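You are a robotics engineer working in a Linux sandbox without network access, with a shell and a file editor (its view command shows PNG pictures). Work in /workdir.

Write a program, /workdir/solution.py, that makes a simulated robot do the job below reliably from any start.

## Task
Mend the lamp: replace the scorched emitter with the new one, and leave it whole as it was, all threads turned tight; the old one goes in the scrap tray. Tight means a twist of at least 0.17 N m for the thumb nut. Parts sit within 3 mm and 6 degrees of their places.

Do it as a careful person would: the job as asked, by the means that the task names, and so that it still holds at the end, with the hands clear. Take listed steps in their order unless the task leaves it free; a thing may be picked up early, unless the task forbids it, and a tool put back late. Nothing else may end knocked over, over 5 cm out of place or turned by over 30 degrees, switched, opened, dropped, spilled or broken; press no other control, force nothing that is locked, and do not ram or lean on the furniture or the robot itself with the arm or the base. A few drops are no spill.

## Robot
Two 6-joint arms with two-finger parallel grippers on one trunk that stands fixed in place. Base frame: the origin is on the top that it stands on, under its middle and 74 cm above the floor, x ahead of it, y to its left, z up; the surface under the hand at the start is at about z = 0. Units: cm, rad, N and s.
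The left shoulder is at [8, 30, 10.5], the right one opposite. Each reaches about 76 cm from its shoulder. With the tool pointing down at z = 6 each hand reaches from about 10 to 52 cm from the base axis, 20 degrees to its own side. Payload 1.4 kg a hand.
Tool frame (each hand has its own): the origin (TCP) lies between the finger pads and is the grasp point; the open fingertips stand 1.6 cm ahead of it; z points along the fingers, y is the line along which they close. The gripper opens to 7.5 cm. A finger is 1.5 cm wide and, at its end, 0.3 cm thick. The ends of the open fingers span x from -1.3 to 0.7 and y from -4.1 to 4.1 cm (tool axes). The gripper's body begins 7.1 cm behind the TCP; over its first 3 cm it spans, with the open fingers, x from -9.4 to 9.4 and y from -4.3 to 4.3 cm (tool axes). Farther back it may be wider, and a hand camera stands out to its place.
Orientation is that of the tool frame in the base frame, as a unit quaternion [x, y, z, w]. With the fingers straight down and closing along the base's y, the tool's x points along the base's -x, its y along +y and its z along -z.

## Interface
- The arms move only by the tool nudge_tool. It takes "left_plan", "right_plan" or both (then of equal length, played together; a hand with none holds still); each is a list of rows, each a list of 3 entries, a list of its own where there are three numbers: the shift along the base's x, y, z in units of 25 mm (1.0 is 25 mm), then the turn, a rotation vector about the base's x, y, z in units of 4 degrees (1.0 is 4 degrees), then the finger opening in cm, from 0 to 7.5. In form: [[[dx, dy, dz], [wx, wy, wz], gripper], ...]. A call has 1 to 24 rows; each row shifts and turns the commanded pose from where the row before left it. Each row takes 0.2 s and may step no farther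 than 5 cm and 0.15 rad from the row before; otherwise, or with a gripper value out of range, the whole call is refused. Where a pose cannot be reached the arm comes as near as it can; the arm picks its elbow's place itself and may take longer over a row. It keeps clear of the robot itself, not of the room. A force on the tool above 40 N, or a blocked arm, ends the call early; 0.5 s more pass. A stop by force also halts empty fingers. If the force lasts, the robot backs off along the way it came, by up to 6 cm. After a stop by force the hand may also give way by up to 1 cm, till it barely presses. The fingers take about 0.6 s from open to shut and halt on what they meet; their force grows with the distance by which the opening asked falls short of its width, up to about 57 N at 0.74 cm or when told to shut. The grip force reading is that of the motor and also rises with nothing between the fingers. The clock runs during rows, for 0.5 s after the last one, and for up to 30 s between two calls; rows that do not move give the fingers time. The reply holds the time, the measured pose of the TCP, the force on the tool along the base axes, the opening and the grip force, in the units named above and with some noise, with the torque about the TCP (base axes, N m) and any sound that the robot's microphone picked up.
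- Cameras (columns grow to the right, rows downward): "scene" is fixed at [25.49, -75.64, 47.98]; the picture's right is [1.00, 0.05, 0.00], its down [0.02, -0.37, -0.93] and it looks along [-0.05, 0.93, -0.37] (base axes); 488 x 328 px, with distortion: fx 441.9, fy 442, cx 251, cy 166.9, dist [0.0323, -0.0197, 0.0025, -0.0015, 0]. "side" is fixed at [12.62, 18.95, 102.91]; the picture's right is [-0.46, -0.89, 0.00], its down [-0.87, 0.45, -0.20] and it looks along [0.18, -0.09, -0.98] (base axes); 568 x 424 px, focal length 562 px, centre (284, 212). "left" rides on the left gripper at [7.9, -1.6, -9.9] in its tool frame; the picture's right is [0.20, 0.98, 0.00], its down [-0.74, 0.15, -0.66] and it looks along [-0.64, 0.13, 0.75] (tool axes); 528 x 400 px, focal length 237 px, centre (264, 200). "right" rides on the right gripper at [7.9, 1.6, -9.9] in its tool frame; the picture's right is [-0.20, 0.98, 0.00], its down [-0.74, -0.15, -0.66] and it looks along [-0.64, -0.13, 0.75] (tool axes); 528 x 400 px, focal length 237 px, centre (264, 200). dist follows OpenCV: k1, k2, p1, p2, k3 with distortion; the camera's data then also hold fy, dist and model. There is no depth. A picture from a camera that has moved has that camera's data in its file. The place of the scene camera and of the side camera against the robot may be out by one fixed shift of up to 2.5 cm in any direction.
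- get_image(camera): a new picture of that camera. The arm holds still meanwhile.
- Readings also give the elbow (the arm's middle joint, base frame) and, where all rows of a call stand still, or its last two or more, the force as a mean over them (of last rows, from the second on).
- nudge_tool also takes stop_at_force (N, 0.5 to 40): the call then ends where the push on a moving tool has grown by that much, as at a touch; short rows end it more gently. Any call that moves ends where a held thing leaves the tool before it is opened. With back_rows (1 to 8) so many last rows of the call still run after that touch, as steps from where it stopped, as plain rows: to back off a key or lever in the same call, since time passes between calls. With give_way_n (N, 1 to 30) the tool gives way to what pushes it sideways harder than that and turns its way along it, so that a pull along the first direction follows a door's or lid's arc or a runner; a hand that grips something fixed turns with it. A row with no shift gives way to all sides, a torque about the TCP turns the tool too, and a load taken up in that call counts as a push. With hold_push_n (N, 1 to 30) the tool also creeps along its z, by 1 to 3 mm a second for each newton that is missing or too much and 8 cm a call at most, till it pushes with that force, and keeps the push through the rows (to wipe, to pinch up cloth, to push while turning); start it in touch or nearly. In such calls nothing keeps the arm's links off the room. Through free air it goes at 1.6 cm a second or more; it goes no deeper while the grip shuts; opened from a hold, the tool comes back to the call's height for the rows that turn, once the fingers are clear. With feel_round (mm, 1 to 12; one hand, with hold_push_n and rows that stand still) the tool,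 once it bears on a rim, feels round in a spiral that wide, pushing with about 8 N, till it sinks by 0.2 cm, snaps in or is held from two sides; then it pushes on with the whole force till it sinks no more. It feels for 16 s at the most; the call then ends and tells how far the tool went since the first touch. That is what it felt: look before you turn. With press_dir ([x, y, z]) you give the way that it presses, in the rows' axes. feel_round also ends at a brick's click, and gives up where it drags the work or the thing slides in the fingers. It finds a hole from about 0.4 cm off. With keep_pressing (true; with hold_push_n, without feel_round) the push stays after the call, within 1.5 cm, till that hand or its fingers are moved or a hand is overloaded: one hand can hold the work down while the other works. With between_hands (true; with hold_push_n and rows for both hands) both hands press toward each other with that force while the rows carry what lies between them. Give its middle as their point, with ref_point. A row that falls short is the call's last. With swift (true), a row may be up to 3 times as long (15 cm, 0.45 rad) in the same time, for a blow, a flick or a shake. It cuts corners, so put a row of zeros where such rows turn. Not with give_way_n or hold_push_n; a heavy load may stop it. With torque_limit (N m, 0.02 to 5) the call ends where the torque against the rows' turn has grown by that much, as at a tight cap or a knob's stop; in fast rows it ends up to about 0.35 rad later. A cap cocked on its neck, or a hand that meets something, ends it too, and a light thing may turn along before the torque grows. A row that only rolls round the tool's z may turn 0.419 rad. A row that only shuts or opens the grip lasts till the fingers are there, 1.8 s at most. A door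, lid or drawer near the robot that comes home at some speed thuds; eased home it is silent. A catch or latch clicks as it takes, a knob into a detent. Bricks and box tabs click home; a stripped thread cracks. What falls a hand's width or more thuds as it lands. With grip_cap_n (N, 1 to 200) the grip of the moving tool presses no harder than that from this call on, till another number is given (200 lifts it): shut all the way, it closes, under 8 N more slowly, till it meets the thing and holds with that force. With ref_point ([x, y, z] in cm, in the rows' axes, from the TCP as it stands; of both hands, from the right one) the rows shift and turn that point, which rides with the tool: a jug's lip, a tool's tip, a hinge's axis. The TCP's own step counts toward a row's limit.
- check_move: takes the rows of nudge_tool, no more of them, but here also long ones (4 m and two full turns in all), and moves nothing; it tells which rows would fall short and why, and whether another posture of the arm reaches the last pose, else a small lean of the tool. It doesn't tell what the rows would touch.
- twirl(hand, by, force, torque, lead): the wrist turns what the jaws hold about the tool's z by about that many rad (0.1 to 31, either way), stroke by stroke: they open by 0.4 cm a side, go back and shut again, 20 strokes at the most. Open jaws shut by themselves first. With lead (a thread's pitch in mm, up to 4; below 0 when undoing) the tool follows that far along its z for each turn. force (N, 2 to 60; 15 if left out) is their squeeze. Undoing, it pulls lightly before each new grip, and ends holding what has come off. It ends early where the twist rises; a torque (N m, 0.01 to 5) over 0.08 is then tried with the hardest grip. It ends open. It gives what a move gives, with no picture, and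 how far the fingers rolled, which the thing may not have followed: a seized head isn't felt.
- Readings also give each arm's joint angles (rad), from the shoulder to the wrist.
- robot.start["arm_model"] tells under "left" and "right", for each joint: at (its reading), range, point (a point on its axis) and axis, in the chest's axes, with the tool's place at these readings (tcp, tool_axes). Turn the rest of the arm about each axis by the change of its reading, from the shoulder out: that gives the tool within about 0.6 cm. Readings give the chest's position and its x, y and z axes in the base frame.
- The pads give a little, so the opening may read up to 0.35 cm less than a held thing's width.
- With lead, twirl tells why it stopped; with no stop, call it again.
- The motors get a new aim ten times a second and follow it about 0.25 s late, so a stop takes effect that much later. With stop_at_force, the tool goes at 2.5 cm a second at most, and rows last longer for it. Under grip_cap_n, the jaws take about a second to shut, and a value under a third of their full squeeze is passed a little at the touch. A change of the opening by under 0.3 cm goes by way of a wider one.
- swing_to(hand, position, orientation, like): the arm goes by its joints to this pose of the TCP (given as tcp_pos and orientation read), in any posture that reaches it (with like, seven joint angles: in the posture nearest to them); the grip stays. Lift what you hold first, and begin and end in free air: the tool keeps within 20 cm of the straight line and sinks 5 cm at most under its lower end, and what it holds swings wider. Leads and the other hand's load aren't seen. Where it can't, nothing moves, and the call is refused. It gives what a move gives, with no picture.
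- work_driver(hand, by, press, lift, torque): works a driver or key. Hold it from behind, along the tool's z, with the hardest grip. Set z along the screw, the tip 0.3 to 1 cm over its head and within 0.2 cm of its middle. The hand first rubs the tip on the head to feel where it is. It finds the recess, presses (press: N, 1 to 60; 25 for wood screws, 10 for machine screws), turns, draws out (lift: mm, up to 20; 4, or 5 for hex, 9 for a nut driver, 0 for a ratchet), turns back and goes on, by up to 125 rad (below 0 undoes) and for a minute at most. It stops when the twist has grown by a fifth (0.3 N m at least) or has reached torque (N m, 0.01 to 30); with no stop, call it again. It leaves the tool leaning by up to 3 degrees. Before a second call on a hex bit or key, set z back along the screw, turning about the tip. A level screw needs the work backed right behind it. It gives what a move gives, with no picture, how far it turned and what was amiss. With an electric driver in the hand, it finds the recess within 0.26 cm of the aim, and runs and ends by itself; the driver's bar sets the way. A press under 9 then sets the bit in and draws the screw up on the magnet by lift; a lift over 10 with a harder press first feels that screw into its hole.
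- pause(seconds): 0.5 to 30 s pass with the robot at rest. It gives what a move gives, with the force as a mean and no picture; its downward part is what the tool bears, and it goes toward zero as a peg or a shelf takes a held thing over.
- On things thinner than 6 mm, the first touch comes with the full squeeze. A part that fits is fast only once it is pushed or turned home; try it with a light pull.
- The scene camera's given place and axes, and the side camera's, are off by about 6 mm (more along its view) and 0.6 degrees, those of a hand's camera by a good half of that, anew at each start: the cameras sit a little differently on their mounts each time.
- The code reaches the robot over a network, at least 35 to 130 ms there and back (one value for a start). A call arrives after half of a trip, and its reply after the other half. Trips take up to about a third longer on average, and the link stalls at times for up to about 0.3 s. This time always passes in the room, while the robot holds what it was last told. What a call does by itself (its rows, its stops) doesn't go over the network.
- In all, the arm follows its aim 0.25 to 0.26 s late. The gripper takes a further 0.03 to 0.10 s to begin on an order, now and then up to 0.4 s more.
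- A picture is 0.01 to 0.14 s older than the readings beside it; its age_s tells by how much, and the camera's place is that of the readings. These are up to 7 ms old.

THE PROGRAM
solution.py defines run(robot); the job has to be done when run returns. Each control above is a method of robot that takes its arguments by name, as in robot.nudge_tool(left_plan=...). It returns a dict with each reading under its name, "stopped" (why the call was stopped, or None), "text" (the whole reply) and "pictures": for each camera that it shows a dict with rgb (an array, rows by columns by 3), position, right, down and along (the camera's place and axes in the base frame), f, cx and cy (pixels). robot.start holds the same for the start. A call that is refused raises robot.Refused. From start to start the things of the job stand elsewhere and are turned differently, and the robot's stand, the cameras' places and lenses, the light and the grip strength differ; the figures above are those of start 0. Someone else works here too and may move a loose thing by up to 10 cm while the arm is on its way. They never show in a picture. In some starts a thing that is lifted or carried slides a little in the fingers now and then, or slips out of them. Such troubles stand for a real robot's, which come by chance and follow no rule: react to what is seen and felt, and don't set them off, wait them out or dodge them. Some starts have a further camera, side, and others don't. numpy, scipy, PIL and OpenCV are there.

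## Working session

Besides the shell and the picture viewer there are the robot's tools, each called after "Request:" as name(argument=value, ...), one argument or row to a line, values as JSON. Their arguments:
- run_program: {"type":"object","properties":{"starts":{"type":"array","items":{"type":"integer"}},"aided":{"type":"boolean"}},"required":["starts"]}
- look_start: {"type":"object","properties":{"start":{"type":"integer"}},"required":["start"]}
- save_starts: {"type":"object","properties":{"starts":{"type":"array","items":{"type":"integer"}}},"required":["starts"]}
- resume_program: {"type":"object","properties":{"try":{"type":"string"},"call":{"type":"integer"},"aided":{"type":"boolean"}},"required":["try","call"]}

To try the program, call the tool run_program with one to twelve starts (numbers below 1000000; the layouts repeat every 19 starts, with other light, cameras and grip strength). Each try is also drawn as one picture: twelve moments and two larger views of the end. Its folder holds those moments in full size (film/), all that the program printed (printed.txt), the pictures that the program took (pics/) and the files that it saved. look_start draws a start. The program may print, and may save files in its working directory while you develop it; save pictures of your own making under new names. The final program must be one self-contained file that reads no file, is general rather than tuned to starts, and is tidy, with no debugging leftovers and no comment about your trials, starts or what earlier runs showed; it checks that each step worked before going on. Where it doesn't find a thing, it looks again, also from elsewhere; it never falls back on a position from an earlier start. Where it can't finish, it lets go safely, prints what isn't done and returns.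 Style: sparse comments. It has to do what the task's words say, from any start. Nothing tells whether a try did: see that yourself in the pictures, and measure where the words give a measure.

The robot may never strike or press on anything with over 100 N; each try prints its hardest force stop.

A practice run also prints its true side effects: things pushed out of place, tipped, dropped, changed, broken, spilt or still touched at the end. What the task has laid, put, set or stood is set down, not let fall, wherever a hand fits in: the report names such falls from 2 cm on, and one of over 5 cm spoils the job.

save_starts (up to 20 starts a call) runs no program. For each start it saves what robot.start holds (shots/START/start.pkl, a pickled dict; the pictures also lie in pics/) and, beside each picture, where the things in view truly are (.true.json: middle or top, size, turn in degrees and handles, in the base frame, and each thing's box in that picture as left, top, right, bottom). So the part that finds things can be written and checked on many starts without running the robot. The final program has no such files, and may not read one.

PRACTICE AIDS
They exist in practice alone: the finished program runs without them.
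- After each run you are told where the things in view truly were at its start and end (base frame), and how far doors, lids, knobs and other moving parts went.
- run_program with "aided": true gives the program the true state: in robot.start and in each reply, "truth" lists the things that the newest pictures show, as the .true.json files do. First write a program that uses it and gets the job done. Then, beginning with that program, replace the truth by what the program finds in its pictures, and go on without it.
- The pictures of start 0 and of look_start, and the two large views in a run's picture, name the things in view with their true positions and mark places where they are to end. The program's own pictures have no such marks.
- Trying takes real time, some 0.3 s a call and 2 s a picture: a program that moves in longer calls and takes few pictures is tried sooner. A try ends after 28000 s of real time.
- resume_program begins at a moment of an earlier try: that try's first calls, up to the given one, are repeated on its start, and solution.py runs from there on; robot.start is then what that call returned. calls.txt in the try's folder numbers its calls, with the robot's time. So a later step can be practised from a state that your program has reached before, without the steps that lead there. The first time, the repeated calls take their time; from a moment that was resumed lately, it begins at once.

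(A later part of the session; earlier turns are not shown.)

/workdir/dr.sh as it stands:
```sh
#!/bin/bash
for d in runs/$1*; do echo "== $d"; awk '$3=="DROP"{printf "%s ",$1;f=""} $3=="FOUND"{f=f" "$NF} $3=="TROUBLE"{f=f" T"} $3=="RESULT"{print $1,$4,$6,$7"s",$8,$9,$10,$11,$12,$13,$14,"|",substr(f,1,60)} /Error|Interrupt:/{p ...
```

```bash
cd /workdir && cat src/e_bench.py src/d_arm.py
```

```text
# ---------------------------------------------------------------- what is known of the bench

MAP_CORNER, MAP_SHAPE = np.array([-15, -90]), (100, 180)
CELLS = grid(*(MAP_CORNER[i] + np.arange(MAP_SHAPE[i]) for i in (0, 1)))
TRUNK_RADIUS, FOOT_RADIUS, FOOT_HEIGHT, ARM_RADIUS = 6.0, 5.0, 16.0, 13.0
LEVEL, LOOSE = np.array([1, 1, 0.3, 0, 0, 1]), np.ones(6)


class Thing:
    def __init__(self, name, model, ups=(Z,)):
        self.name, self.model, self.ups = name, model, ups
        self.pose = self.grip = None
        self.lost, self.mounted, self.settled = True, False, False
        self.mirages, self.fumbles = [], []

    def middle(self):
        return apply(self.pose, self.model.middle)

    def span(self):
        heights = apply(self.pose, self.model.outline)[:, 2]
        return heights.min(), heights.max()

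    def twins(self, T):
        """The other poses that it may have with much the same outline."""
        turns = [np.pi * X] if self.model is NUT else [np.pi / 2 * Z, np.pi * X, np.pi * unit(X + Y)] if self.model in EMITTERS else []
        waist = self.model.solids[-1].points.mean(axis=0)
        return [T @ pose(waist, rot(turn)) @ pose(-waist) for turn in turns if turn[2] or not self.settled]


def level_springs(T):
    to_base = np.kron(np.eye(2), T[:3, :3])
    return to_base.T @ springs((0.5, 0.5, 0.25), (0.005, 0.005, 0.2)) @ to_base


class Bench:
    """The things of the job, and a map of where the table is bare."""

    def __init__(self):
        self.lamp, self.tray, self.frame = Thing('lamp', BODY), Thing('scrap tray', TRAY), Thing('window frame', FRAME, (Z, X, Y))
        self.old = Thing('scorched emitter', OLD_EMITTER, (Z, -Z, X, Y))
        self.new = Thing('new emitter', NEW_EMITTER, (Z, -Z, X, Y))
        self.nuts = [Thing('thumb nut', NUT, (Z, -Z, X)) for _ in range(2)]
        self.tray.settled = self.new.settled = True
        self.things = [self.lamp, self.tray, self.frame, self.old, self.new] + self.nuts
        self.seen, self.bare = np.zeros((2,) + MAP_SHAPE, bool)
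        self.fences = np.zeros(MAP_SHAPE)
        self.fence((0, 0), TRUNK_RADIUS)
        self.chart()

    def known(self, *but):
        return [thing for thing in self.things if not thing.lost and thing not in but]

    def others(self, view, *but):
        return [(thing.model, view.world @ thing.pose) for thing in self.known(*but)]

    def chart(self, view=None):
        """Whatever is neither bare table nor a known thing is taken to stand the taller the wider it is."""
        if view:
            points = apply(view.world, CELLS)
            inside = (points[:, 2] > 1) & (abs(view.project(points) - view.centre) < view.size / 2 - 3).all(axis=1)
            table = cv2.erode(view.colours[TABLE].astype(np.uint8), np.ones((3, 3), np.uint8))
            self.seen |= inside.reshape(MAP_SHAPE)
            self.bare |= (inside & (table[view.pixels(points)] > 0) & (norm(points) < 65)).reshape(MAP_SHAPE)
        explained = self.bare.ravel().copy()
        for thing in self.known():
            explained |= self.distance(CELLS + thing.span()[0] * Z, [thing]) < 2.5
        self.depth = cv2.distanceTransform((~explained).reshape(MAP_SHAPE).astype(np.uint8), cv2.DIST_L2, 5).clip(0, 50)
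        self.heights = np.maximum(np.where(self.depth > 0, 4 + 2 * (self.depth - 1) * self.seen, 0), self.fences)

    def mark_leaflet(self):
        """What is wide and stands beyond the lamp slopes up from its near edge, and may overhang at its sides."""
        beyond = (CELLS[:, 0] > self.lamp.middle()[0] + 4).reshape(MAP_SHAPE)
        wide = (cv2.dilate(self.depth, disc(15)) > 5) & (self.depth > 0) & beyond
        behind = np.maximum.accumulate(wide, axis=0).cumsum(axis=0)
        self.fences = np.maximum(self.fences, cv2.dilate(2.0 * (behind + (behind > 0)), np.ones((1, 9), np.uint8)))
        self.chart()

    def fence(self, place, radius, height=100):
        self.fences[(norm(CELLS[:, :2] - place) < radius).reshape(MAP_SHAPE)] = height

    @staticmethod
    def cells(points):
        return tuple(np.clip(points[:, :2] - MAP_CORNER + 0.5, 0, np.array(MAP_SHAPE) - 1).astype(int).T)

    @staticmethod
    def distance(points, things):
        least = np.full(len(points), 99.0)
        for thing in things:
            local = apply(inv(thing.pose), points)
            near = norm(local - thing.model.middle) < thing.model.radius + 10
            for solid in thing.model.solids:
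                least[near] = np.minimum(least[near], solid.distance(local[near]))
        return least

    def clearance(self, points, *but):
        return np.minimum(points[:, 2] - self.heights[self.cells(points)], self.distance(points, self.known(*but)))

    def ground(self, points, *but):
        """The height of the level face under each point."""
        height = np.zeros(len(points))
        for thing in self.known(*but):
            for solid in thing.model.solids:
                top = apply(thing.pose, solid.points)[:, 2].max()
                over = solid.distance(apply(inv(thing.pose), points * (1, 1, 0) + (top - 0.2) * Z)) < 0
                height = np.where(over & (points[:, 2] > top), np.maximum(height, top), height)
        return height

    def resting(self, thing, T):
        """The pose near T in which the thing lies flat on what is under it, if there is one."""
        model = thing.model
        if model is NUT and abs(T[2, 2]) < 0.9:
            T = T @ flat(0, 0, 0, np.arctan2(T[2, 1], T[2, 0]))
        up = max(np.vstack([T[:3, :3].T, -T[:3, :3].T]), key=lambda axis: axis[2])
        middle = apply(T, model.middle)
        T = pose(middle, rot(swing(up, Z)) @ T[:3, :3]) @ pose(-model.middle)
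        drop = apply(T, model.outline)[:, 2].min() - self.ground(middle[None], thing)[0]
        propped = self.distance(apply(T, model.specks[:, :3]), self.known(thing)).min() < 0.6
        return raised(T, -drop) if angle_between(up, Z) < (0.02 + 0.2 / model.radius if propped else 0.35) and -1.5 < drop < 0.9 else None

    def judge(self, thing, view, fit, others):
        """The fit's score if edges and colours both bear it out, else 0."""
        likeness, shown = view.likeness(thing.model, fit.T, others)
        good = fit.support > 0.32 and likeness > 0.45 and fit.support + likeness > 1.12 and shown > 0.35
        LOG('judge', thing.name, good, round(fit.support, 2), round(likeness, 2), round(shown, 2), round(view.clutter(thing.model, fit.T, others), 2), round(view.spill(thing.model, fit.T), 2), round(fit.score), (inv(view.world) @ fit.T)[:3, 3], round(tilt_of(inv(view.world) @ fit.T) / DEG))
        if not good:
            return 0
        return max(1, fit.score + 60 * (likeness - view.spill(thing.model, fit.T)) - 50 * view.clutter(thing.model, fit.T, others))

    def possible(self, thing, T):
        """Whether the thing neither floats nor sticks in another."""
        skin = apply(T, thing.model.specks[:, :3])
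        inside = (self.distance(skin, self.known(thing, self.tray)) < -0.25) | (skin[:, 2] < -1.3)
        return inside.mean() < 0.07 and min(skin[:, 2].min(), self.distance(skin, self.known(thing)).min()) < 1.3

    @staticmethod
    def amid_table(thing, view, T, others):
        """Whether bare table shows round the thing, as it doesn't round a printed one."""
        ring = [rot(k * np.pi / 12 * Z) @ X * (thing.model.radius + 1.2) for k in range(24)]
        points = apply(view.world, apply(T, thing.model.middle) * (1, 1, 0) + ring)
        points = points[view.open_to_view(points, others + [(thing.model, view.world @ T)])]
        return view.colours[TABLE][view.pixels(points)].sum() >= 0.5 * len(points) - 2

    def settle(self, thing, view, fit, others):
        """The fit and the pose that it stands for, laid flat where that is likely."""
        if thing.pose is not None:
            spin = yaw_of(inv(fit.T) @ view.world @ thing.pose)
            fit.T = fit.T @ flat(0, 0, 0, spin if thing.model is NUT else np.pi * round(spin / np.pi))
        T, middle = inv(view.world) @ fit.T, thing.model.middle
        rest = self.resting(thing, T)
        if rest is not None:
            start = pose(apply(T, middle) - apply(rest, middle)) @ rest
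            fit = view.refine(thing.model, view.world @ start, view.world @ rest, level_springs(rest), others)
            T = inv(view.world) @ fit.T
            rest = self.resting(thing, T)
        return fit, T if rest is None else rest

    def adopt(self, thing, view, fits):
        """Takes the best of these fits for the thing's pose and returns it. The first has a head start."""
        others, rated = self.others(view, thing), []
        for i, fit in enumerate(fits):
            if fit.support > 0.25:
                fit, T = self.settle(thing, view, fit, others)
                fit.score = self.judge(thing, view, fit, others)
                doubted = fit.support < 0.55 and any(norm(apply(T, thing.model.middle) - place) < 1.5 for place in thing.mirages)
                if fit.score > 0 and not doubted and self.possible(thing, T) and self.amid_table(thing, view, T, others):
                    fit.score += 8 * (tilt_of(T) < 0.01 and thing.model is not NUT)
                    rated.append((fit.score + 4 * (i == 0), fit, T))
        if not rated:
            return None
        _, fit, thing.pose = max(rated, key=lambda one: one[0])
        thing.lost = False
        return fit

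    def track(self, thing, view, loose=False, twins=False):
        """Finds the thing near its last pose, or near that pose's twins."""
        model, others = thing.model, self.others(view, thing)
        priors = [level_springs(thing.pose), springs(0.3, 0.12 / model.radius)][:2 if loose and not thing.settled else 1]
        fit = max((view.locate(model, view.world @ thing.pose, prior, others, 20) for prior in priors), key=lambda one: one.score)
        rivals = [view.refine(model, T, T, springs(0.3, 0.03), others) for T in thing.twins(fit.T) if twins]
        return self.adopt(thing, view, [fit] + rivals)

    def weigh(self, thing, guesses, views):
        """Takes the guess at the thing's pose that the views together bear out best. Returns its fits in them."""
        trials = []
        for guess in guesses:
            trials.append([])
            for view in views:
                thing.pose = guess
                fit = self.track(thing, view, loose=True)
                trials[-1] += [(fit, thing.pose)] if fit else []
        best = max(trials, key=lambda trial: sum(max(fit.score - 35, 1) for fit, _ in trial))
        thing.pose = max(best, key=lambda pair: pair[0].score, default=(None, guesses[0]))[1]
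        return [fit for fit, _ in best]

    def sift(self, thing, view):
        """Wipes the colours of the other known things, and of all that is too wide to be a part, such as the leaflet."""
        points = apply(view.world, CELLS)
        wide = view.open_to_view(points, self.others(view, thing)) & (view.colours[GREY] | view.colours[WARM])[view.pixels(points)]
        wide = wide.reshape(MAP_SHAPE).astype(np.uint8)
        for operation, size in ((cv2.MORPH_CLOSE, 3), (cv2.MORPH_OPEN, 9), (cv2.MORPH_DILATE, 5)):
            wide = cv2.morphologyEx(wide, operation, disc(size))
        wide[self.bare] = 0
        camera = inv(view.world)
        rays = view.rays(np.indices(view.size).T).reshape(-1, 3) @ camera[:3, :3].T
        wide = wide[self.cells(camera[:3, 3] - rays * camera[2, 3] / np.minimum(rays[:, 2:], -0.01))]
        view.colours[OPAQUE:] &= wide.reshape(view.blind.shape) == 0

        def cover(other, outline, margin=9):
            return view.shadow([apply(view.world @ other.pose, outline)], margin) > 0
        colour, (plate, sink) = thing.model.colour, (solid.points for solid in BODY.solids[:2])
        covers = [cover(self.lamp, plate) & ~cover(self.lamp, sink, 1) if colour == GREY else cover(self.lamp, LABEL)]
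        covers += [cover(other, other.model.outline) for other in self.known(thing) if other.model.colour == colour]
        view.moot |= view.colours[colour] & np.any(covers, axis=0)
        view.colours &= ~view.moot

    def spot(self, thing, view):
        """Searches the whole picture for the thing lying flat and, if it has fallen, askew near other things."""
        self.sift(thing, view)
        model, others = thing.model, self.others(view, thing)
        spacing = 0.3 + 0.1 * model.radius
        ground = grid(np.arange(0, 56, spacing), np.arange(-70, 70, spacing))
        ground = ground[((self.depth < model.radius + 1.5) & (self.fences < 5))[self.cells(ground)]]
        near = self.distance(ground, self.known(thing)) < model.radius
        ground[:, 2] = self.ground(ground + 20 * Z, thing)
        apart = cv2.distanceTransform((~view.colours[model.colour]).astype(np.uint8), cv2.DIST_L2, 3)

        def plausible(middles):
            points = apply(view.world, middles)
            good = apart[view.pixels(points)] * points[:, 2] < 0.6 * model.radius * view.f
            good[good] = view.open_to_view(points[good], others)
            return good
        guesses = lying(model, ground[plausible(ground + 2 * model.middle)], [Z] if thing.grip is None else thing.ups)
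        fits = [view.refine(model, T, T, level_springs(inv(view.world) @ T), others) for T in view.climb(model, guesses, LEVEL, 200)]
        if not thing.settled:
            middles = RANDOM.choice(ground[near], 300000) + RANDOM.uniform(0.3, 1 + model.radius, (300000, 1)) * Z
            middles = middles[plausible(middles)]
            middles = np.repeat(middles, 1 + min(20, 100000 // (1 + len(middles))), axis=0)
            guesses = poses(middles, Rotation.random(len(middles) + 1, RANDOM).as_matrix()[1:])
            fits += [view.refine(model, T, T, springs(0.3, 0.1), others) for T in view.climb(model, guesses, LOOSE, 400)]
        return self.adopt(thing, view, fits)


# ---------------------------------------------------------------- one arm

JOINTS = [0, 1, 3, 4, 5, 6]
DOWN = pose(R=np.diag([-1.0, 1.0, -1.0]))
# A joint rests under a command of SAG from its angle, and trails a moving command by DRAG.
SAG = np.array([0, -0.004, -0.002, -0.001, 0, 0])
DRAG = np.array([0.007, 0.019, 0.0165, 0.0135, 0.014, 0.013])
# A command held for one row moves a joint by KICK_GAIN times what it has beyond KICK.
KICK = np.array([0.014, 0.032, 0.026, 0.022, 0.020, 0.019])
KICK_GAIN = np.array([0.3, 0.65, 0.7, 0.38, 0.38, 0.42])


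class Trouble(Exception):
    pass


def downward(p, heading, lean=0.0):
    """The fingers point down, the camera looks toward the heading; lean swings the fingertips that way."""
    return flat(*p, heading) @ pose(R=rot(-lean * Y)) @ DOWN


def heading_of(T):
    return np.arctan2(-T[0, 1], T[1, 1])


class Arm:
    """Joint-wise control through the tool's rows, so that each joint's friction can be allowed for."""

    def __init__(self, robot, name):
        self.robot, self.name = robot, name
        self.side = 1 if name == 'left' else -1
        model, chest = robot.start['arm_model'][name], np.array(robot.start['chest position'])
        self.zero, self.limits = np.array(model['at'])[JOINTS], np.array(model['range'])[JOINTS]
        self.points, self.axes = np.array(model['point'])[JOINTS] + chest, unit(np.array(model['axis'])[JOINTS])
        self.home = pose(model['tcp'] + chest, Rotation.from_matrix(np.array(model['tool_axes']).T).as_matrix())
        self.foot = self.points[0, :2]
        self.bias = np.zeros(6)
        self.kick = {1: KICK.copy(), -1: KICK.copy()}
        self.read(robot.start)
        self.sent, self.opening = self.forward(self.q), min(self.gap, 7.5)
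        self.mount = inv(Picture(robot.start['pictures'][name]).told) @ self.sent

    def read(self, reply):
        self.reply = reply
        self.q = np.array(reply[self.name + '_joint angles'])[JOINTS]
        self.gap = reply[self.name + '_finger_gap']
        return reply

    def chain(self, q):
        R, t, axes, points = np.eye(3), np.zeros(3), np.empty((6, 3)), np.empty((6, 3))
        for i in range(6):
            axes[i], points[i] = R @ self.axes[i], R @ self.points[i] + t
            R = R @ rot(self.axes[i] * (q[i] - self.zero[i]))
            t = points[i] - R @ self.points[i]
        return pose(t, R) @ self.home, axes, points

    def forward(self, q):
        return self.chain(q)[0]

    def jacobian(self, q, point=(0, 0, 0)):
        T, axes, points = self.chain(q)
        return T, np.vstack([np.cross(axes, apply(T, point) - points).T, axes.T])

    def tool(self):
        return self.forward(self.q + self.bias)

    def bearing(self, p):
        return np.arctan2(p[1] - self.foot[1], p[0] - self.foot[0])

    def solve(self, T, seed=None):
        """The joint readings at which the tool truly has this pose, or None."""
        if seed is None:
            bearing = self.bearing(apply(T, apply(inv(self.home), self.points[5])))
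            q = self.zero.copy()
            q[0] = bearing * np.sign(self.axes[0, 2])
            q[5] = wrap(heading_of(T) - bearing) * np.sign(self.axes[5, 2])
        else:
            q = seed + self.bias
        for _ in range(20):
            now, J = self.jacobian(q)
            miss = np.r_[T[:3, 3] - now[:3, 3], cv2.Rodrigues(T[:3, :3] @ now[:3, :3].T)[0].ravel()]
            if abs(miss).max() < 1e-4:
                return q - self.bias
            change = np.linalg.solve(J.T @ J + 1e-9 * np.eye(6), J.T @ miss)
            q = q + change / max(1, abs(change).max() / 0.4)
        return None

    def room(self, q):
        """How far the joints are from their ends and the elbow from straight."""
        if q is None:
            return -1.0
        return min((q - self.limits[:, 0]).min(), (self.limits[:, 1] - q).min(), (q[2] - 0.3) / 2)

    def load(self, q):
        """Each joint's friction against its usual one: the shoulder's grows with the reach."""
        return np.array([1, max(norm(self.chain(q)[2][5, :2] - self.foot), 20) / 31.5, 1, 1, 1, 1])

    def send(self, commands, opening=None, **options):
        """Plays joint commands, one a row, after the fingers have gone to the opening."""
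        rows, stride = [], 3 if options.get('swift') else 1
        if opening is not None:
            self.opening = float(np.clip(opening, 0, 7.5))
            rows.append([[0, 0, 0], [0, 0, 0], self.opening])
        for q in commands:
            T = self.forward(np.clip(q + SAG, self.limits[:, 0] + 0.02, self.limits[:, 1] - 0.02))
            shift, turn = T[:3, 3] - self.sent[:3, 3], rotvec(T[:3, :3] @ self.sent[:3, :3].T)
            n = 1 + int(max(norm(shift) / 4.9, norm(turn) / 0.148) / stride)
            # The robot keeps its command to a tenth of a millimetre.
            shift = (shift / n).round(2)
            rows += [[(shift / 2.5).tolist(), (turn / DEG / 4 / n).tolist(), float(self.opening)]] * n
            self.sent = pose(self.sent[:3, 3] + n * shift, T[:3, :3])
        for i in range(0, len(rows), 24):
            try:
                reply = self.read(self.robot.nudge_tool(**{self.name + '_plan': rows[i:i + 24]}, **options))
                stop = reply['stopped'] or ('out of reach' in reply['text'] and 'the arm fell short')
            except self.robot.Refused as refusal:
                stop = f'a move was refused ({refusal})'
            if stop:
                self.relax()
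                return {**self.reply, 'stopped': stop}
        return self.reply

    def relax(self):
        """Puts the command where the arm stands."""
        self.sent = self.forward(self.q + SAG)
        orientation = Rotation.from_matrix(self.sent[:3, :3]).as_quat()
        with contextlib.suppress(self.robot.Refused):
            self.read(self.robot.swing_to(hand=self.name, position=self.sent[:3, 3].tolist(),
                                          orientation=orientation.tolist(), like=np.insert(self.q, 2, 0).tolist()))

    def fingers(self, opening, **options):
        return self.send([], opening, **options)

    def follow(self, path, rest=2, **options):
        commands, lead = [], np.zeros(6)
        for before, q in zip([self.q] + path, path):
            lead = np.clip(lead + (q - before) / 0.005, -1, 1)
            commands.append(q + DRAG * self.load(q) * lead)
        return self.send(commands + commands[-1:] * rest, **options)

    def between(self, A, B, pace=3.0):
        """Poses from A to B, round the arm's foot."""
        def spread(T):
            bearing, heading = self.bearing(T[:3, 3]), heading_of(T)
            lean = rotvec(rot(-heading * Z) @ (T @ DOWN)[:3, :3])
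            return np.r_[bearing, norm(T[:2, 3] - self.foot), T[2, 3], bearing + wrap(heading - bearing), lean]
        a, b = spread(A), spread(B)
        n = 1 + int(max(norm(B[:3, 3] - A[:3, 3]) / pace, norm(b[3:] - a[3:]) / 0.13))
        return [flat(*(self.foot + v[1] * toward(v[0])), v[2], v[3]) @ pose(R=rot(v[4:])) @ DOWN
                for v in np.linspace(a, b, n + 1)[1:]]

    def move(self, *stops, pace=3.0, **options):
        path, q = [], self.q
        for A, B in zip((self.tool(),) + stops, stops):
            for T in self.between(A, B, pace):
                q = self.solve(T, q)
                if q is None:
                    raise Trouble('a pose is out of reach')
                path.append(q)
        return self.follow(path, **options)

    def hop(self, change):
        """Moves each joint by a small angle: far ones by a held command, near ones by a short kick."""
        start, way, load = self.q, np.sign(change), self.load(self.q)
        far = abs(change) > np.array([0.007, 0.014, 0.014, 0.012, 0.012, 0.012])
        held = np.where(far, change + way * (DRAG * load + 0.002), 0)
        kick = np.where(far, held, way * load * np.where(way > 0, self.kick[1], self.kick[-1]) + change / KICK_GAIN)
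        self.send([start + held] * (3 if far.any() else 1) + [start + kick, start + change])
        short = (start + change - self.q) * way / KICK_GAIN
        for i in np.flatnonzero((way != 0) & ~far):
            table = self.kick[int(way[i])]
            table[i] = np.clip(table[i] + 0.3 * np.clip(short[i], -0.012, 0.012), 0.55 * KICK[i], 1.8 * KICK[i])

    def correct(self, T, point=(0, 0, 0), height=0.15, lean=0.9 * DEG):
        """One hop toward T. The wrist, which takes finer steps, alone places the point if height and lean allow."""
        now, J = self.jacobian(self.q + self.bias, point)
        miss = np.r_[apply(T, point) - apply(now, point), rotvec(T[:3, :3] @ now[:3, :3].T)]
        change = np.r_[0, 0, 0, np.linalg.solve(J[[0, 1, 5], 3:], miss[[0, 1, 5]])]
        left = miss - J @ change
        if abs(left[2]) > height or norm(left[3:5]) > lean:
            change = np.linalg.solve(J, miss)
        self.hop(np.where(abs(change) > (0.0015, 0.002, 0.002, 0.0008, 0.001, 0.003), change, 0))
```

Request:
run_program(
  starts=[209,210,212,215,216,217,218,220,222,223],
  aided=true,
)

```text
start 209: the program ran to its end; ended at 1704 s after 701 calls; force stops 0; side effects: lamp nut0 is still touched; picture: runs/032_start209/film.png
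truly, at the start (base frame, cm): new emitter middle [20.9, 11.8, 0.6], turned 94.0 degrees; window frame middle [33.8, 19.5, 6.7], turned -90.0 degrees; thumb nut middle [33.8, 22.9, 7.9], turned -90.0 degrees; thumb nut middle [33.8, 16.1, 7.9], turned -90.0 degrees; scorched emitter middle [33.8, 19.5, 5.6], turned -90.0 degrees; lamp scrap top [34.8, -9.5, 0.4], turned -90.0 degrees; dosing tip middle [40.8, -35.3, 2.6], turned -90.0 degrees; dosing tip middle [40.8, -39.5, 2.6], turned -90.0 degrees; check valve middle [30.8, -34.5, 1.5], turned -90.0 degrees; tip board middle [40.8, -39.5, 0.9], turned -90.0 degrees; check valve middle [31.4, -39.5, 1.5], turned -90.0 degrees; dosing tip middle [40.8, -43.7, 2.6], turned -90.0 degrees; check valve middle [30.8, -44.5, 1.5], turned -90.0 degrees; leaflet middle [62.5, 28.1, 13.3], turned -74.0 degrees; scrap tray middle [34.8, -9.5, 1.5], turned -90.0 degrees; leaflet middle [62.7, -62.5, 13.3], turned -90.0 degrees
truly, at the end (base frame, cm): new emitter middle [20.9, 11.8, 0.6], turned 94.0 degrees; window frame middle [33.8, 19.5, 7.2], turned -90.0 degrees; thumb nut middle [32.4, 34.3, 4.0], turned -151.0 degrees; thumb nut middle [22.7, 20.3, 0.8], turned 75.0 degrees; scorched emitter middle [33.8, 19.5, 5.6], turned -90.0 degrees; check valve middle [31.4, -39.5, 1.5], turned -90.0 degrees; check valve middle [30.8, -34.5, 1.5], turned -90.0 degrees; check valve middle [30.8, -44.5, 1.5], turned -90.0 degrees; dosing tip middle [40.8, -39.5, 2.6], turned -90.0 degrees; dosing tip middle [40.8, -35.3, 2.6], turned -90.0 degrees; dosing tip middle [40.8, -43.7, 2.6], turned -90.0 degrees; tip board middle [40.8, -39.5, 0.9], turned -90.0 degrees; leaflet middle [62.5, 28.1, 13.3], turned -74.0 degrees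; scrap tray middle [34.8, -9.5, 1.5], turned -90.0 degrees; leaflet middle [62.7, -62.5, 13.3], turned -90.0 degrees
FAILED n f
    if Logged.t>LIMIT: raise KeyboardInterrupt('too long')
                       ^^^^^^^^^^^^^^^^^^^^^^^^^^^^^^^^^^^
KeyboardInterrupt: too long

start 210: the program ran to its end; ended at 1706 s after 692 calls; force stops 0; side effects: lamp nut0 on the floor; picture: runs/032_start210/film.png
truly, at the start (base frame, cm): new emitter middle [34.2, -22.4, 0.6], turned 10.0 degrees; window frame middle [33.8, -10.5, 6.7], turned -90.0 degrees; thumb nut middle [33.8, -7.1, 7.9], turned -90.0 degrees; thumb nut middle [33.8, -13.9, 7.9], turned -90.0 degrees; lamp scrap top [33.6, -35.7, 0.4], turned -64.0 degrees; scrap tray middle [33.6, -35.7, 1.5], turned -64.0 degrees; leaflet middle [55.6, -2.7, 13.3], turned -73.0 degrees; dosing tip middle [40.8, -65.3, 2.6], turned -90.0 degrees; tip board middle [40.8, -69.5, 0.9], turned -90.0 degrees
truly, at the end (base frame, cm): new emitter middle [34.2, -22.3, 0.6], turned 10.0 degrees; window frame middle [18.8, -5.9, 0.5], turned -94.0 degrees; thumb nut middle [6.1, -17.1, 1.2], turned 34.0 degrees; scorched emitter middle [33.5, -25.3, 1.4], turned -80.0 degrees; lamp scrap top [33.6, -35.7, 0.4], turned -64.0 degrees; scrap tray middle [33.6, -35.7, 1.5], turned -64.0 degrees; leaflet middle [55.6, -2.7, 13.3], turned -73.0 degrees; dosing tip middle [40.8, -65.3, 2.6], turned -90.0 degrees; tip board middle [40.8, -69.5, 0.9], turned -90.0 degrees
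FAILED n f
    if Logged.t>LIMIT: raise KeyboardInterrupt('too long')
                       ^^^^^^^^^^^^^^^^^^^^^^^^^^^^^^^^^^^
KeyboardInterrupt: too long

start 212: the program ran to its end; ended at 1292 s after 616 calls; force stops 0; side effects: none; picture: runs/032_start212/film.png
truly, at the start (base frame, cm): new emitter middle [13.8, -13.4, 0.6], turned 50.0 degrees; window frame middle [28.8, -5.5, 6.7], turned -90.0 degrees; thumb nut middle [28.8, -2.1, 7.9], turned -90.0 degrees; thumb nut middle [28.8, -8.9, 7.9], turned -90.0 degrees; scorched emitter middle [28.8, -5.5, 5.6], turned -90.0 degrees; lamp scrap top [36.3, -19.2, 0.4], turned 24.0 degrees; scrap tray middle [36.3, -19.2, 1.5], turned 24.0 degrees; leaflet middle [59.7, -5.3, 13.3], turned -94.0 degrees; check valve middle [25.8, -59.5, 1.5], turned -90.0 degrees; tip board middle [35.8, -64.5, 0.9], turned -90.0 degrees; check valve middle [26.4, -64.5, 1.5], turned -90.0 degrees; check valve middle [25.8, -69.5, 1.5], turned -90.0 degrees
truly, at the end (base frame, cm): new emitter middle [17.9, -12.3, 0.6], turned 55.0 degrees; window frame middle [22.1, -3.4, 0.5], turned -87.0 degrees; thumb nut middle [28.1, -28.3, 0.8], turned -4.0 degrees; thumb nut middle [-8.6, -32.6, 1.2], turned 26.0 degrees; scorched emitter middle [34.5, -19.1, 1.0], turned -160.0 degrees; lamp scrap top [36.4, -19.3, 0.4], turned 25.0 degrees; scrap tray middle [36.4, -19.3, 1.5], turned 25.0 degrees; leaflet middle [59.7, -5.3, 13.3], turned -94.0 degrees

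start 215: the program ran to its end; ended at 1076 s after 508 calls; force stops 0; side effects: none; picture: runs/032_start215/film.png
truly, at the start (base frame, cm): new emitter middle [20.3, 7.8, 0.6], turned 89.0 degrees; window frame middle [33.8, 19.5, 6.7], turned -90.0 degrees; thumb nut middle [33.8, 22.9, 7.9], turned -90.0 degrees; thumb nut middle [33.8, 16.1, 7.9], turned -90.0 degrees; scorched emitter middle [33.8, 19.5, 5.6], turned -90.0 degrees; dosing tip middle [40.8, -35.3, 2.6], turned -90.0 degrees; dosing tip middle [40.8, -39.5, 2.6], turned -90.0 degrees; check valve middle [30.8, -34.5, 1.5], turned -90.0 degrees; tip board middle [40.8, -39.5, 0.9], turned -90.0 degrees; check valve middle [31.4, -39.5, 1.5], turned -90.0 degrees; dosing tip middle [40.8, -43.7, 2.6], turned -90.0 degrees; check valve middle [30.8, -44.5, 1.5], turned -90.0 degrees; scrap tray middle [34.8, -9.5, 1.5], turned -90.0 degrees; leaflet middle [62.1, 6.9, 13.3], turned -74.0 degrees; leaflet middle [62.7, -62.5, 13.3], turned -90.0 degrees
truly, at the end (base frame, cm): new emitter middle [20.6, 8.1, 0.6], turned 75.0 degrees; window frame middle [46.5, 14.5, 0.5], turned -86.0 degrees; thumb nut middle [30.9, 41.6, 0.8], turned -66.0 degrees; thumb nut middle [32.7, 33.8, 0.8], turned 92.0 degrees; scorched emitter middle [36.5, 5.0, 0.6], turned -88.0 degrees; check valve middle [31.4, -39.5, 1.5], turned -90.0 degrees; leaflet middle [62.1, 6.9, 13.3], turned -74.0 degrees; check valve middle [30.8, -44.5, 1.5], turned -90.0 degrees; check valve middle [30.8, -34.5, 1.5], turned -90.0 degrees; dosing tip middle [40.8, -39.5, 2.6], turned -90.0 degrees; dosing tip middle [40.8, -43.7, 2.6], turned -90.0 degrees; dosing tip middle [40.8, -35.3, 2.6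], turned -90.0 degrees; tip board middle [40.8, -39.5, 0.9], turned -90.0 degrees; scrap tray middle [34.9, -8.7, 1.5], turned -89.0 degrees; leaflet middle [62.7, -62.5, 13.3], turned -90.0 degrees

start 216: the program ran to its end; ended at 826 s after 384 calls; force stops 0; side effects: none; picture: runs/032_start216/film.png
truly, at the start (base frame, cm): new emitter middle [20.3, -13.7, 0.6], turned 155.0 degrees; window frame middle [28.8, -5.5, 6.7], turned -90.0 degrees; thumb nut middle [28.8, -2.1, 7.9], turned -90.0 degrees; thumb nut middle [28.8, -8.9, 7.9], turned -90.0 degrees; scorched emitter middle [28.8, -5.5, 5.6], turned -90.0 degrees; lamp scrap top [30.9, -28.0, 0.4], turned -153.0 degrees; scrap tray middle [30.9, -28.0, 1.5], turned -153.0 degrees; leaflet middle [59.7, -13.1, 13.3], turned -91.0 degrees; check valve middle [25.8, -59.5, 1.5], turned -90.0 degrees; tip board middle [35.8, -64.5, 0.9], turned -90.0 degrees; check valve middle [26.4, -64.5, 1.5], turned -90.0 degrees; check valve middle [25.8, -69.5, 1.5], turned -90.0 degrees
truly, at the end (base frame, cm): new emitter middle [40.0, -15.7, 0.6], turned 22.0 degrees; window frame middle [15.7, -0.3, 0.5], turned -108.0 degrees; thumb nut middle [9.8, 9.9, 1.2], turned -109.0 degrees; thumb nut middle [11.9, -7.9, 0.8], turned -20.0 degrees; scorched emitter middle [30.7, -28.2, 1.0], turned -99.0 degrees; lamp scrap top [30.9, -28.0, 0.4], turned -153.0 degrees; scrap tray middle [30.9, -28.0, 1.5], turned -153.0 degrees

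start 217: the program ran to its end; ended at 1431 s after 674 calls; force stops 0; side effects: none; picture: runs/032_start217/film.png
truly, at the start (base frame, cm): new emitter middle [18.5, 13.6, 0.6], turned 22.0 degrees; window frame middle [33.8, 19.5, 6.7], turned -90.0 degrees; thumb nut middle [33.8, 22.9, 7.9], turned -90.0 degrees; thumb nut middle [33.8, 16.1, 7.9], turned -90.0 degrees; scorched emitter middle [33.8, 19.5, 5.6], turned -90.0 degrees; lamp scrap top [34.8, -9.5, 0.4], turned -90.0 degrees; dosing tip middle [40.8, -35.3, 2.6], turned -90.0 degrees; dosing tip middle [40.8, -39.5, 2.6], turned -90.0 degrees; check valve middle [30.8, -34.5, 1.5], turned -90.0 degrees; tip board middle [40.8, -39.5, 0.9], turned -90.0 degrees; leaflet middle [55.9, 22.2, 13.3], turned -84.0 degrees; check valve middle [31.4, -39.5, 1.5], turned -90.0 degrees; dosing tip middle [40.8, -43.7, 2.6], turned -90.0 degrees; check valve middle [30.8, -44.5, 1.5], turned -90.0 degrees; scrap tray middle [34.8, -9.5, 1.5], turned -90.0 degrees; leaflet middle [62.7, -62.5, 13.3], turned -90.0 degrees
truly, at the end (base frame, cm): new emitter middle [25.6, 14.3, 0.6], turned 41.0 degrees; window frame middle [22.1, 9.9, 1.2], turned -142.0 degrees; thumb nut middle [27.4, 43.9, 0.8], turned 178.0 degrees; thumb nut middle [24.5, 4.3, 0.8], turned 133.0 degrees; scorched emitter middle [33.5, 18.6, 5.9], turned -81.0 degrees; lamp scrap top [34.8, -9.5, 0.4], turned -90.0 degrees; check valve middle [31.4, -39.5, 1.5], turned -90.0 degrees; check valve middle [30.8, -44.5, 1.5], turned -90.0 degrees; check valve middle [30.8, -34.5, 1.5], turned -90.0 degrees; dosing tip middle [40.8, -39.5, 2.6], turned -90.0 degrees; dosing tip middle [40.8, -43.7, 2.6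], turned -90.0 degrees; dosing tip middle [40.8, -35.3, 2.6], turned -90.0 degrees; tip board middle [40.8, -39.5, 0.9], turned -90.0 degrees; scrap tray middle [34.8, -9.5, 1.5], turned -90.0 degrees; leaflet middle [55.9, 22.2, 13.3], turned -84.0 degrees; leaflet middle [62.7, -62.5, 13.3], turned -90.0 degrees
FAILED  Trouble(reply['stopped'])
<run_path>.Trouble: stopped in row 2 (left hand): the held thing left the tool; the commanded pose is now the measured one

start 218: the program ran to its end; ended at 736 s after 380 calls; force stops 0; side effects: none; picture: runs/032_start218/film.png
truly, at the start (base frame, cm): new emitter middle [40.6, -4.9, 0.6], turned -85.0 degrees; window frame middle [28.8, -5.5, 6.7], turned -90.0 degrees; thumb nut middle [28.8, -2.1, 7.9], turned -90.0 degrees; thumb nut middle [28.8, -8.9, 7.9], turned -90.0 degrees; lamp scrap top [24.3, -24.6, 0.4], turned -6.0 degrees; scrap tray middle [24.3, -24.6, 1.5], turned -6.0 degrees; leaflet middle [58.0, -11.1, 13.3], turned -85.0 degrees; check valve middle [25.8, -59.5, 1.5], turned -90.0 degrees; tip board middle [35.8, -64.5, 0.9], turned -90.0 degrees; check valve middle [26.4, -64.5, 1.5], turned -90.0 degrees; check valve middle [25.8, -69.5, 1.5], turned -90.0 degrees
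truly, at the end (base frame, cm): new emitter middle [40.4, -12.6, 0.6], turned -101.0 degrees; window frame middle [19.8, -3.7, 1.7], turned -51.0 degrees; thumb nut middle [18.8, -5.0, 0.8], turned 37.0 degrees; thumb nut middle [36.4, -20.5, 0.8], turned 15.0 degrees; scorched emitter middle [25.0, -23.8, 1.0], turned -110.0 degrees; lamp scrap top [24.3, -24.6, 0.4], turned -7.0 degrees; scrap tray middle [24.3, -24.6, 1.5], turned -7.0 degrees; leaflet middle [58.0, -11.1, 13.3], turned -85.0 degrees

start 220: the program ran to its end; ended at 1514 s after 714 calls; force stops 0; side effects: none; picture: runs/032_start220/film.png
truly, at the start (base frame, cm): new emitter middle [39.0, 28.8, 0.6], turned 58.0 degrees; window frame middle [33.8, 19.5, 6.7], turned -90.0 degrees; thumb nut middle [33.8, 22.9, 7.9], turned -90.0 degrees; thumb nut middle [33.8, 16.1, 7.9], turned -90.0 degrees; scorched emitter middle [33.8, 19.5, 5.6], turned -90.0 degrees; lamp scrap top [34.8, -9.5, 0.4], turned -90.0 degrees; dosing tip middle [40.8, -35.3, 2.6], turned -90.0 degrees; dosing tip middle [40.8, -39.5, 2.6], turned -90.0 degrees; check valve middle [30.8, -34.5, 1.5], turned -90.0 degrees; tip board middle [40.8, -39.5, 0.9], turned -90.0 degrees; check valve middle [31.4, -39.5, 1.5], turned -90.0 degrees; dosing tip middle [40.8, -43.7, 2.6], turned -90.0 degrees; check valve middle [30.8, -44.5, 1.5], turned -90.0 degrees; scrap tray middle [34.8, -9.5, 1.5], turned -90.0 degrees; leaflet middle [64.6, 17.8, 13.3], turned -82.0 degrees; leaflet middle [62.7, -62.5, 13.3], turned -90.0 degrees
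truly, at the end (base frame, cm): new emitter middle [28.3, 3.8, 0.6], turned 27.0 degrees; window frame middle [30.8, 47.6, 0.5], turned 139.0 degrees; thumb nut middle [32.6, 35.6, 0.8], turned 49.0 degrees; thumb nut middle [20.4, 7.8, 0.8], turned 20.0 degrees; scorched emitter middle [33.3, -9.5, 1.0], turned -159.0 degrees; check valve middle [31.4, -39.5, 1.5], turned -90.0 degrees; check valve middle [30.8, -44.5, 1.5], turned -90.0 degrees; check valve middle [30.8, -34.5, 1.5], turned -90.0 degrees; dosing tip middle [40.8, -39.5, 2.6], turned -90.0 degrees; dosing tip middle [40.8, -43.7, 2.6], turned -90.0 degrees; dosing tip middle [40.8, -35.3, 2.6], turned -90.0 degrees; tip board middle [40.8, -39.5, 0.9], turned -90.0 degrees; scrap tray middle [34.8, -9.5, 1.5], turned -90.0 degrees; leaflet middle [62.7, -62.5, 13.3], turned -90.0 degrees; leaflet middle [64.6, 17.8, 13.3], turned -82.0 degrees

start 222: the program ran to its end; ended at 1220 s after 556 calls; force stops 0; side effects: none; picture: runs/032_start222/film.png
truly, at the start (base frame, cm): new emitter middle [39.5, 4.0, 0.6], turned 105.0 degrees; window frame middle [33.8, 19.5, 6.7], turned -90.0 degrees; thumb nut middle [33.8, 22.9, 7.9], turned -90.0 degrees; thumb nut middle [33.8, 16.1, 7.9], turned -90.0 degrees; scorched emitter middle [33.8, 19.5, 5.6], turned -90.0 degrees; lamp scrap top [34.8, -9.5, 0.4], turned -90.0 degrees; dosing tip middle [40.8, -35.3, 2.6], turned -90.0 degrees; dosing tip middle [40.8, -39.5, 2.6], turned -90.0 degrees; check valve middle [30.8, -34.5, 1.5], turned -90.0 degrees; leaflet middle [55.8, 28.7, 13.3], turned -89.0 degrees; tip board middle [40.8, -39.5, 0.9], turned -90.0 degrees; check valve middle [31.4, -39.5, 1.5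], turned -90.0 degrees; dosing tip middle [40.8, -43.7, 2.6], turned -90.0 degrees; check valve middle [30.8, -44.5, 1.5], turned -90.0 degrees; scrap tray middle [34.8, -9.5, 1.5], turned -90.0 degrees; leaflet middle [62.7, -62.5, 13.3], turned -90.0 degrees
truly, at the end (base frame, cm): new emitter middle [22.2, 20.0, 0.6], turned 125.0 degrees; window frame middle [40.6, 18.2, 0.5], turned 85.0 degrees; thumb nut middle [32.2, 33.7, 0.8], turned 88.0 degrees; thumb nut middle [74.3, -8.5, 1.0], turned 53.0 degrees; scorched emitter middle [33.3, 19.2, 5.6], turned -107.0 degrees; lamp scrap top [34.8, -9.5, 0.4], turned -90.0 degrees; check valve middle [31.4, -39.5, 1.5], turned -90.0 degrees; check valve middle [30.8, -34.5, 1.5], turned -90.0 degrees; check valve middle [30.8, -44.5, 1.5], turned -90.0 degrees; dosing tip middle [40.8, -39.5, 2.6], turned -90.0 degrees; dosing tip middle [40.8, -35.3, 2.6], turned -90.0 degrees; dosing tip middle [40.8, -43.7, 2.6], turned -90.0 degrees; leaflet middle [55.8, 28.7, 13.3], turned -89.0 degrees; tip board middle [40.8, -39.5, 0.9], turned -90.0 degrees; scrap tray middle [34.8, -9.5, 1.5], turned -90.0 degrees; leaflet middle [62.7, -62.5, 13.3], turned -90.0 degrees

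start 223: the program ran to its end; ended at 753 s after 362 calls; force stops 0; side effects: none; picture: runs/032_start223/film.png
truly, at the start (base frame, cm): new emitter middle [21.7, 15.6, 0.6], turned -114.0 degrees; window frame middle [33.8, 19.5, 6.7], turned -90.0 degrees; thumb nut middle [33.8, 22.9, 7.9], turned -90.0 degrees; thumb nut middle [33.8, 16.1, 7.9], turned -90.0 degrees; scorched emitter middle [33.8, 19.5, 5.6], turned -90.0 degrees; lamp scrap top [31.7, -7.3, 0.4], turned -170.0 degrees; dosing tip middle [40.8, -35.3, 2.6], turned -90.0 degrees; dosing tip middle [40.8, -39.5, 2.6], turned -90.0 degrees; check valve middle [30.8, -34.5, 1.5], turned -90.0 degrees; tip board middle [40.8, -39.5, 0.9], turned -90.0 degrees; check valve middle [31.4, -39.5, 1.5], turned -90.0 degrees; dosing tip middle [40.8, -43.7, 2.6], turned -90.0 degrees; leaflet middle [54.5, 18.2, 13.3], turned -93.0 degrees; check valve middle [30.8, -44.5, 1.5], turned -90.0 degrees; scrap tray middle [31.7, -7.3, 1.5], turned -170.0 degrees; leaflet middle [62.7, -62.5, 13.3], turned -90.0 degrees
truly, at the end (base frame, cm): new emitter middle [21.6, 10.4, 0.6], turned -103.0 degrees; window frame middle [40.2, 17.8, 0.5], turned -87.0 degrees; thumb nut middle [43.6, 21.4, 0.8], turned -3.0 degrees; thumb nut middle [31.4, 11.3, 1.2], turned 17.0 degrees; scorched emitter middle [32.0, -7.1, 1.0], turned -133.0 degrees; lamp scrap top [31.7, -7.3, 0.4], turned -170.0 degrees; check valve middle [31.4, -39.5, 1.5], turned -90.0 degrees; check valve middle [30.8, -44.5, 1.5], turned -90.0 degrees; check valve middle [30.8, -34.5, 1.5], turned -90.0 degrees; leaflet middle [54.6, 18.2, 13.3], turned -93.0 degrees; dosing tip middle [40.8, -39.5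, 2.6], turned -90.0 degrees; dosing tip middle [40.8, -43.7, 2.6], turned -90.0 degrees; dosing tip middle [40.8, -35.3, 2.6], turned -90.0 degrees; tip board middle [40.8, -39.5, 0.9], turned -90.0 degrees; scrap tray middle [31.7, -7.3, 1.5], turned -170.0 degrees; leaflet middle [62.7, -62.5, 13.3], turned -90.0 degrees
```

```bash
cd /workdir && ./dr.sh 032; grep -l BUG runs/032*/out.txt
```

```text
== runs/032_start209
142 589 ok nut 1036s | 180 180 180 180 180 180 180 180 180 180 0 180 T 180 180 0
593 KeyboardInterrupt: too long
== runs/032_start210
132 178 ok nut 99s | 90 0
182 337 FAIL nut 363s the thumb nut was not found | T T T
350 363 FAIL nut 29s the arm fell short | T T T
390 413 ok emitter 59s | 14
425 647 FAIL emitter 721s the scorched emitter was not found | T T T
KeyboardInterrupt: too long
== runs/032_start212
133 174 FAIL nut 72s there is no clear way | 180 T T T
206 257 ok nut 84s | 90 0
261 416 FAIL nut 370s the thumb nut was not found | T T T
447 466 ok emitter 44s | 12
478 497 ok emitter 48s | 168
510 527 ok emitter 37s | 12
531 543 ok emitter 35s | 8
567 586 ok frame 35s | 19
590 600 ok frame 21s | 0
604 615 FAIL frame 36s the window frame cannot be gripped where | 0 T 0 T 0 T
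== runs/032_start215
140 174 ok nut 69s | 90 0
178 224 ok nut 70s | 180
243 255 ok nut 18s | 0
259 355 ok nut 272s | 11
386 405 ok emitter 49s | 13
417 FAIL emitter 17s the arm fell short | 13
431 444 ok emitter 23s | 0
448 462 ok emitter 37s | 11
479 491 ok frame 22s | 0
495 507 FAIL frame 41s the window frame cannot be gripped where | 0 T 0 T 0 T
== runs/032_start216
138 159 FAIL nut 70s there is no clear way | 90 T T T
162 FAIL nut 19s there is no clear way | 90 T T T T T T
187 206 ok emitter 39s | 0
218 237 ok emitter 38s | 0
248 299 ok emitter 93s | 180 90
303 315 ok emitter 21s | 0
336 348 ok frame 42s | 0
352 362 ok frame 18s | 0
366 378 ok frame 20s | 0
== runs/032_start217
139 153 ok nut 23s | 0
157 225 ok nut 102s | 180 180
245 327 ok nut 191s | 90 0
331 503 FAIL nut 453s the thumb nut was not found | T T T
528 FAIL emitter 14s the scorched emitter slipped out | T T T
542 554 ok emitter 23s | 0
556 FAIL emitter 3s the new emitter slipped out | 0
568 671 ok frame 205s | 141 0
672 FAIL frame 2s the window frame slipped out | 141 0
== runs/032_start218
138 151 ok nut 25s | 0
155 166 ok nut 22s | 0
185 197 ok nut 19s | 0
201 213 ok nut 18s | 0
244 265 ok emitter 49s | 13
275 FAIL emitter 13s the scorched emitter slipped out | 13
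289 301 ok emitter 23s | 0
305 317 ok emitter 23s | 0
336 348 ok frame 26s | 0
352 379 FAIL frame 58s there is no clear way | 140 T T T
== runs/032_start220
142 177 ok nut 71s | 0 0
181 191 ok nut 18s | 0
208 289 ok nut 117s | 180 0
293 356 ok nut 103s | 180 0
388 409 ok emitter 54s | 10
548 FAIL emitter 438s the scorched emitter was not found | 10 T T T
564 576 ok emitter 32s | 13
580 592 ok emitter 35s | 7
610 657 ok frame 92s | 148 0
661 673 ok frame 20s | 0
677 708 ok frame 52s | 10
== runs/032_start222
134 144 ok nut 21s | 0
148 196 ok nut 91s | 90 0
215 225 ok nut 18s | 0
229 381 FAIL nut 370s the thumb nut was not found | T T T
406 445 FAIL emitter 85s the scorched emitter is stuck | 0 T T T
460 472 ok emitter 22s | 0
476 488 ok emitter 25s | 0
505 518 ok frame 29s | 0
522 535 ok frame 32s | 7
539 555 FAIL frame 52s the window frame cannot be gripped where | 0 T 6 T 0 T
== runs/032_start223
137 148 FAIL nut 31s the thumb nut cannot be gripped where | 180 T 180 T 180 T
164 175 FAIL nut 26s the thumb nut cannot be gripped where | 180 T 180 T 180 T
200 220 ok emitter 48s | 13
230 249 ok emitter 48s | 12
262 303 ok emitter 64s | 180
307 317 ok emitter 22s | 0
334 346 ok frame 22s | 0
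350 361 FAIL frame 34s the window frame cannot be gripped where | 0 T 0 T 0 T
```

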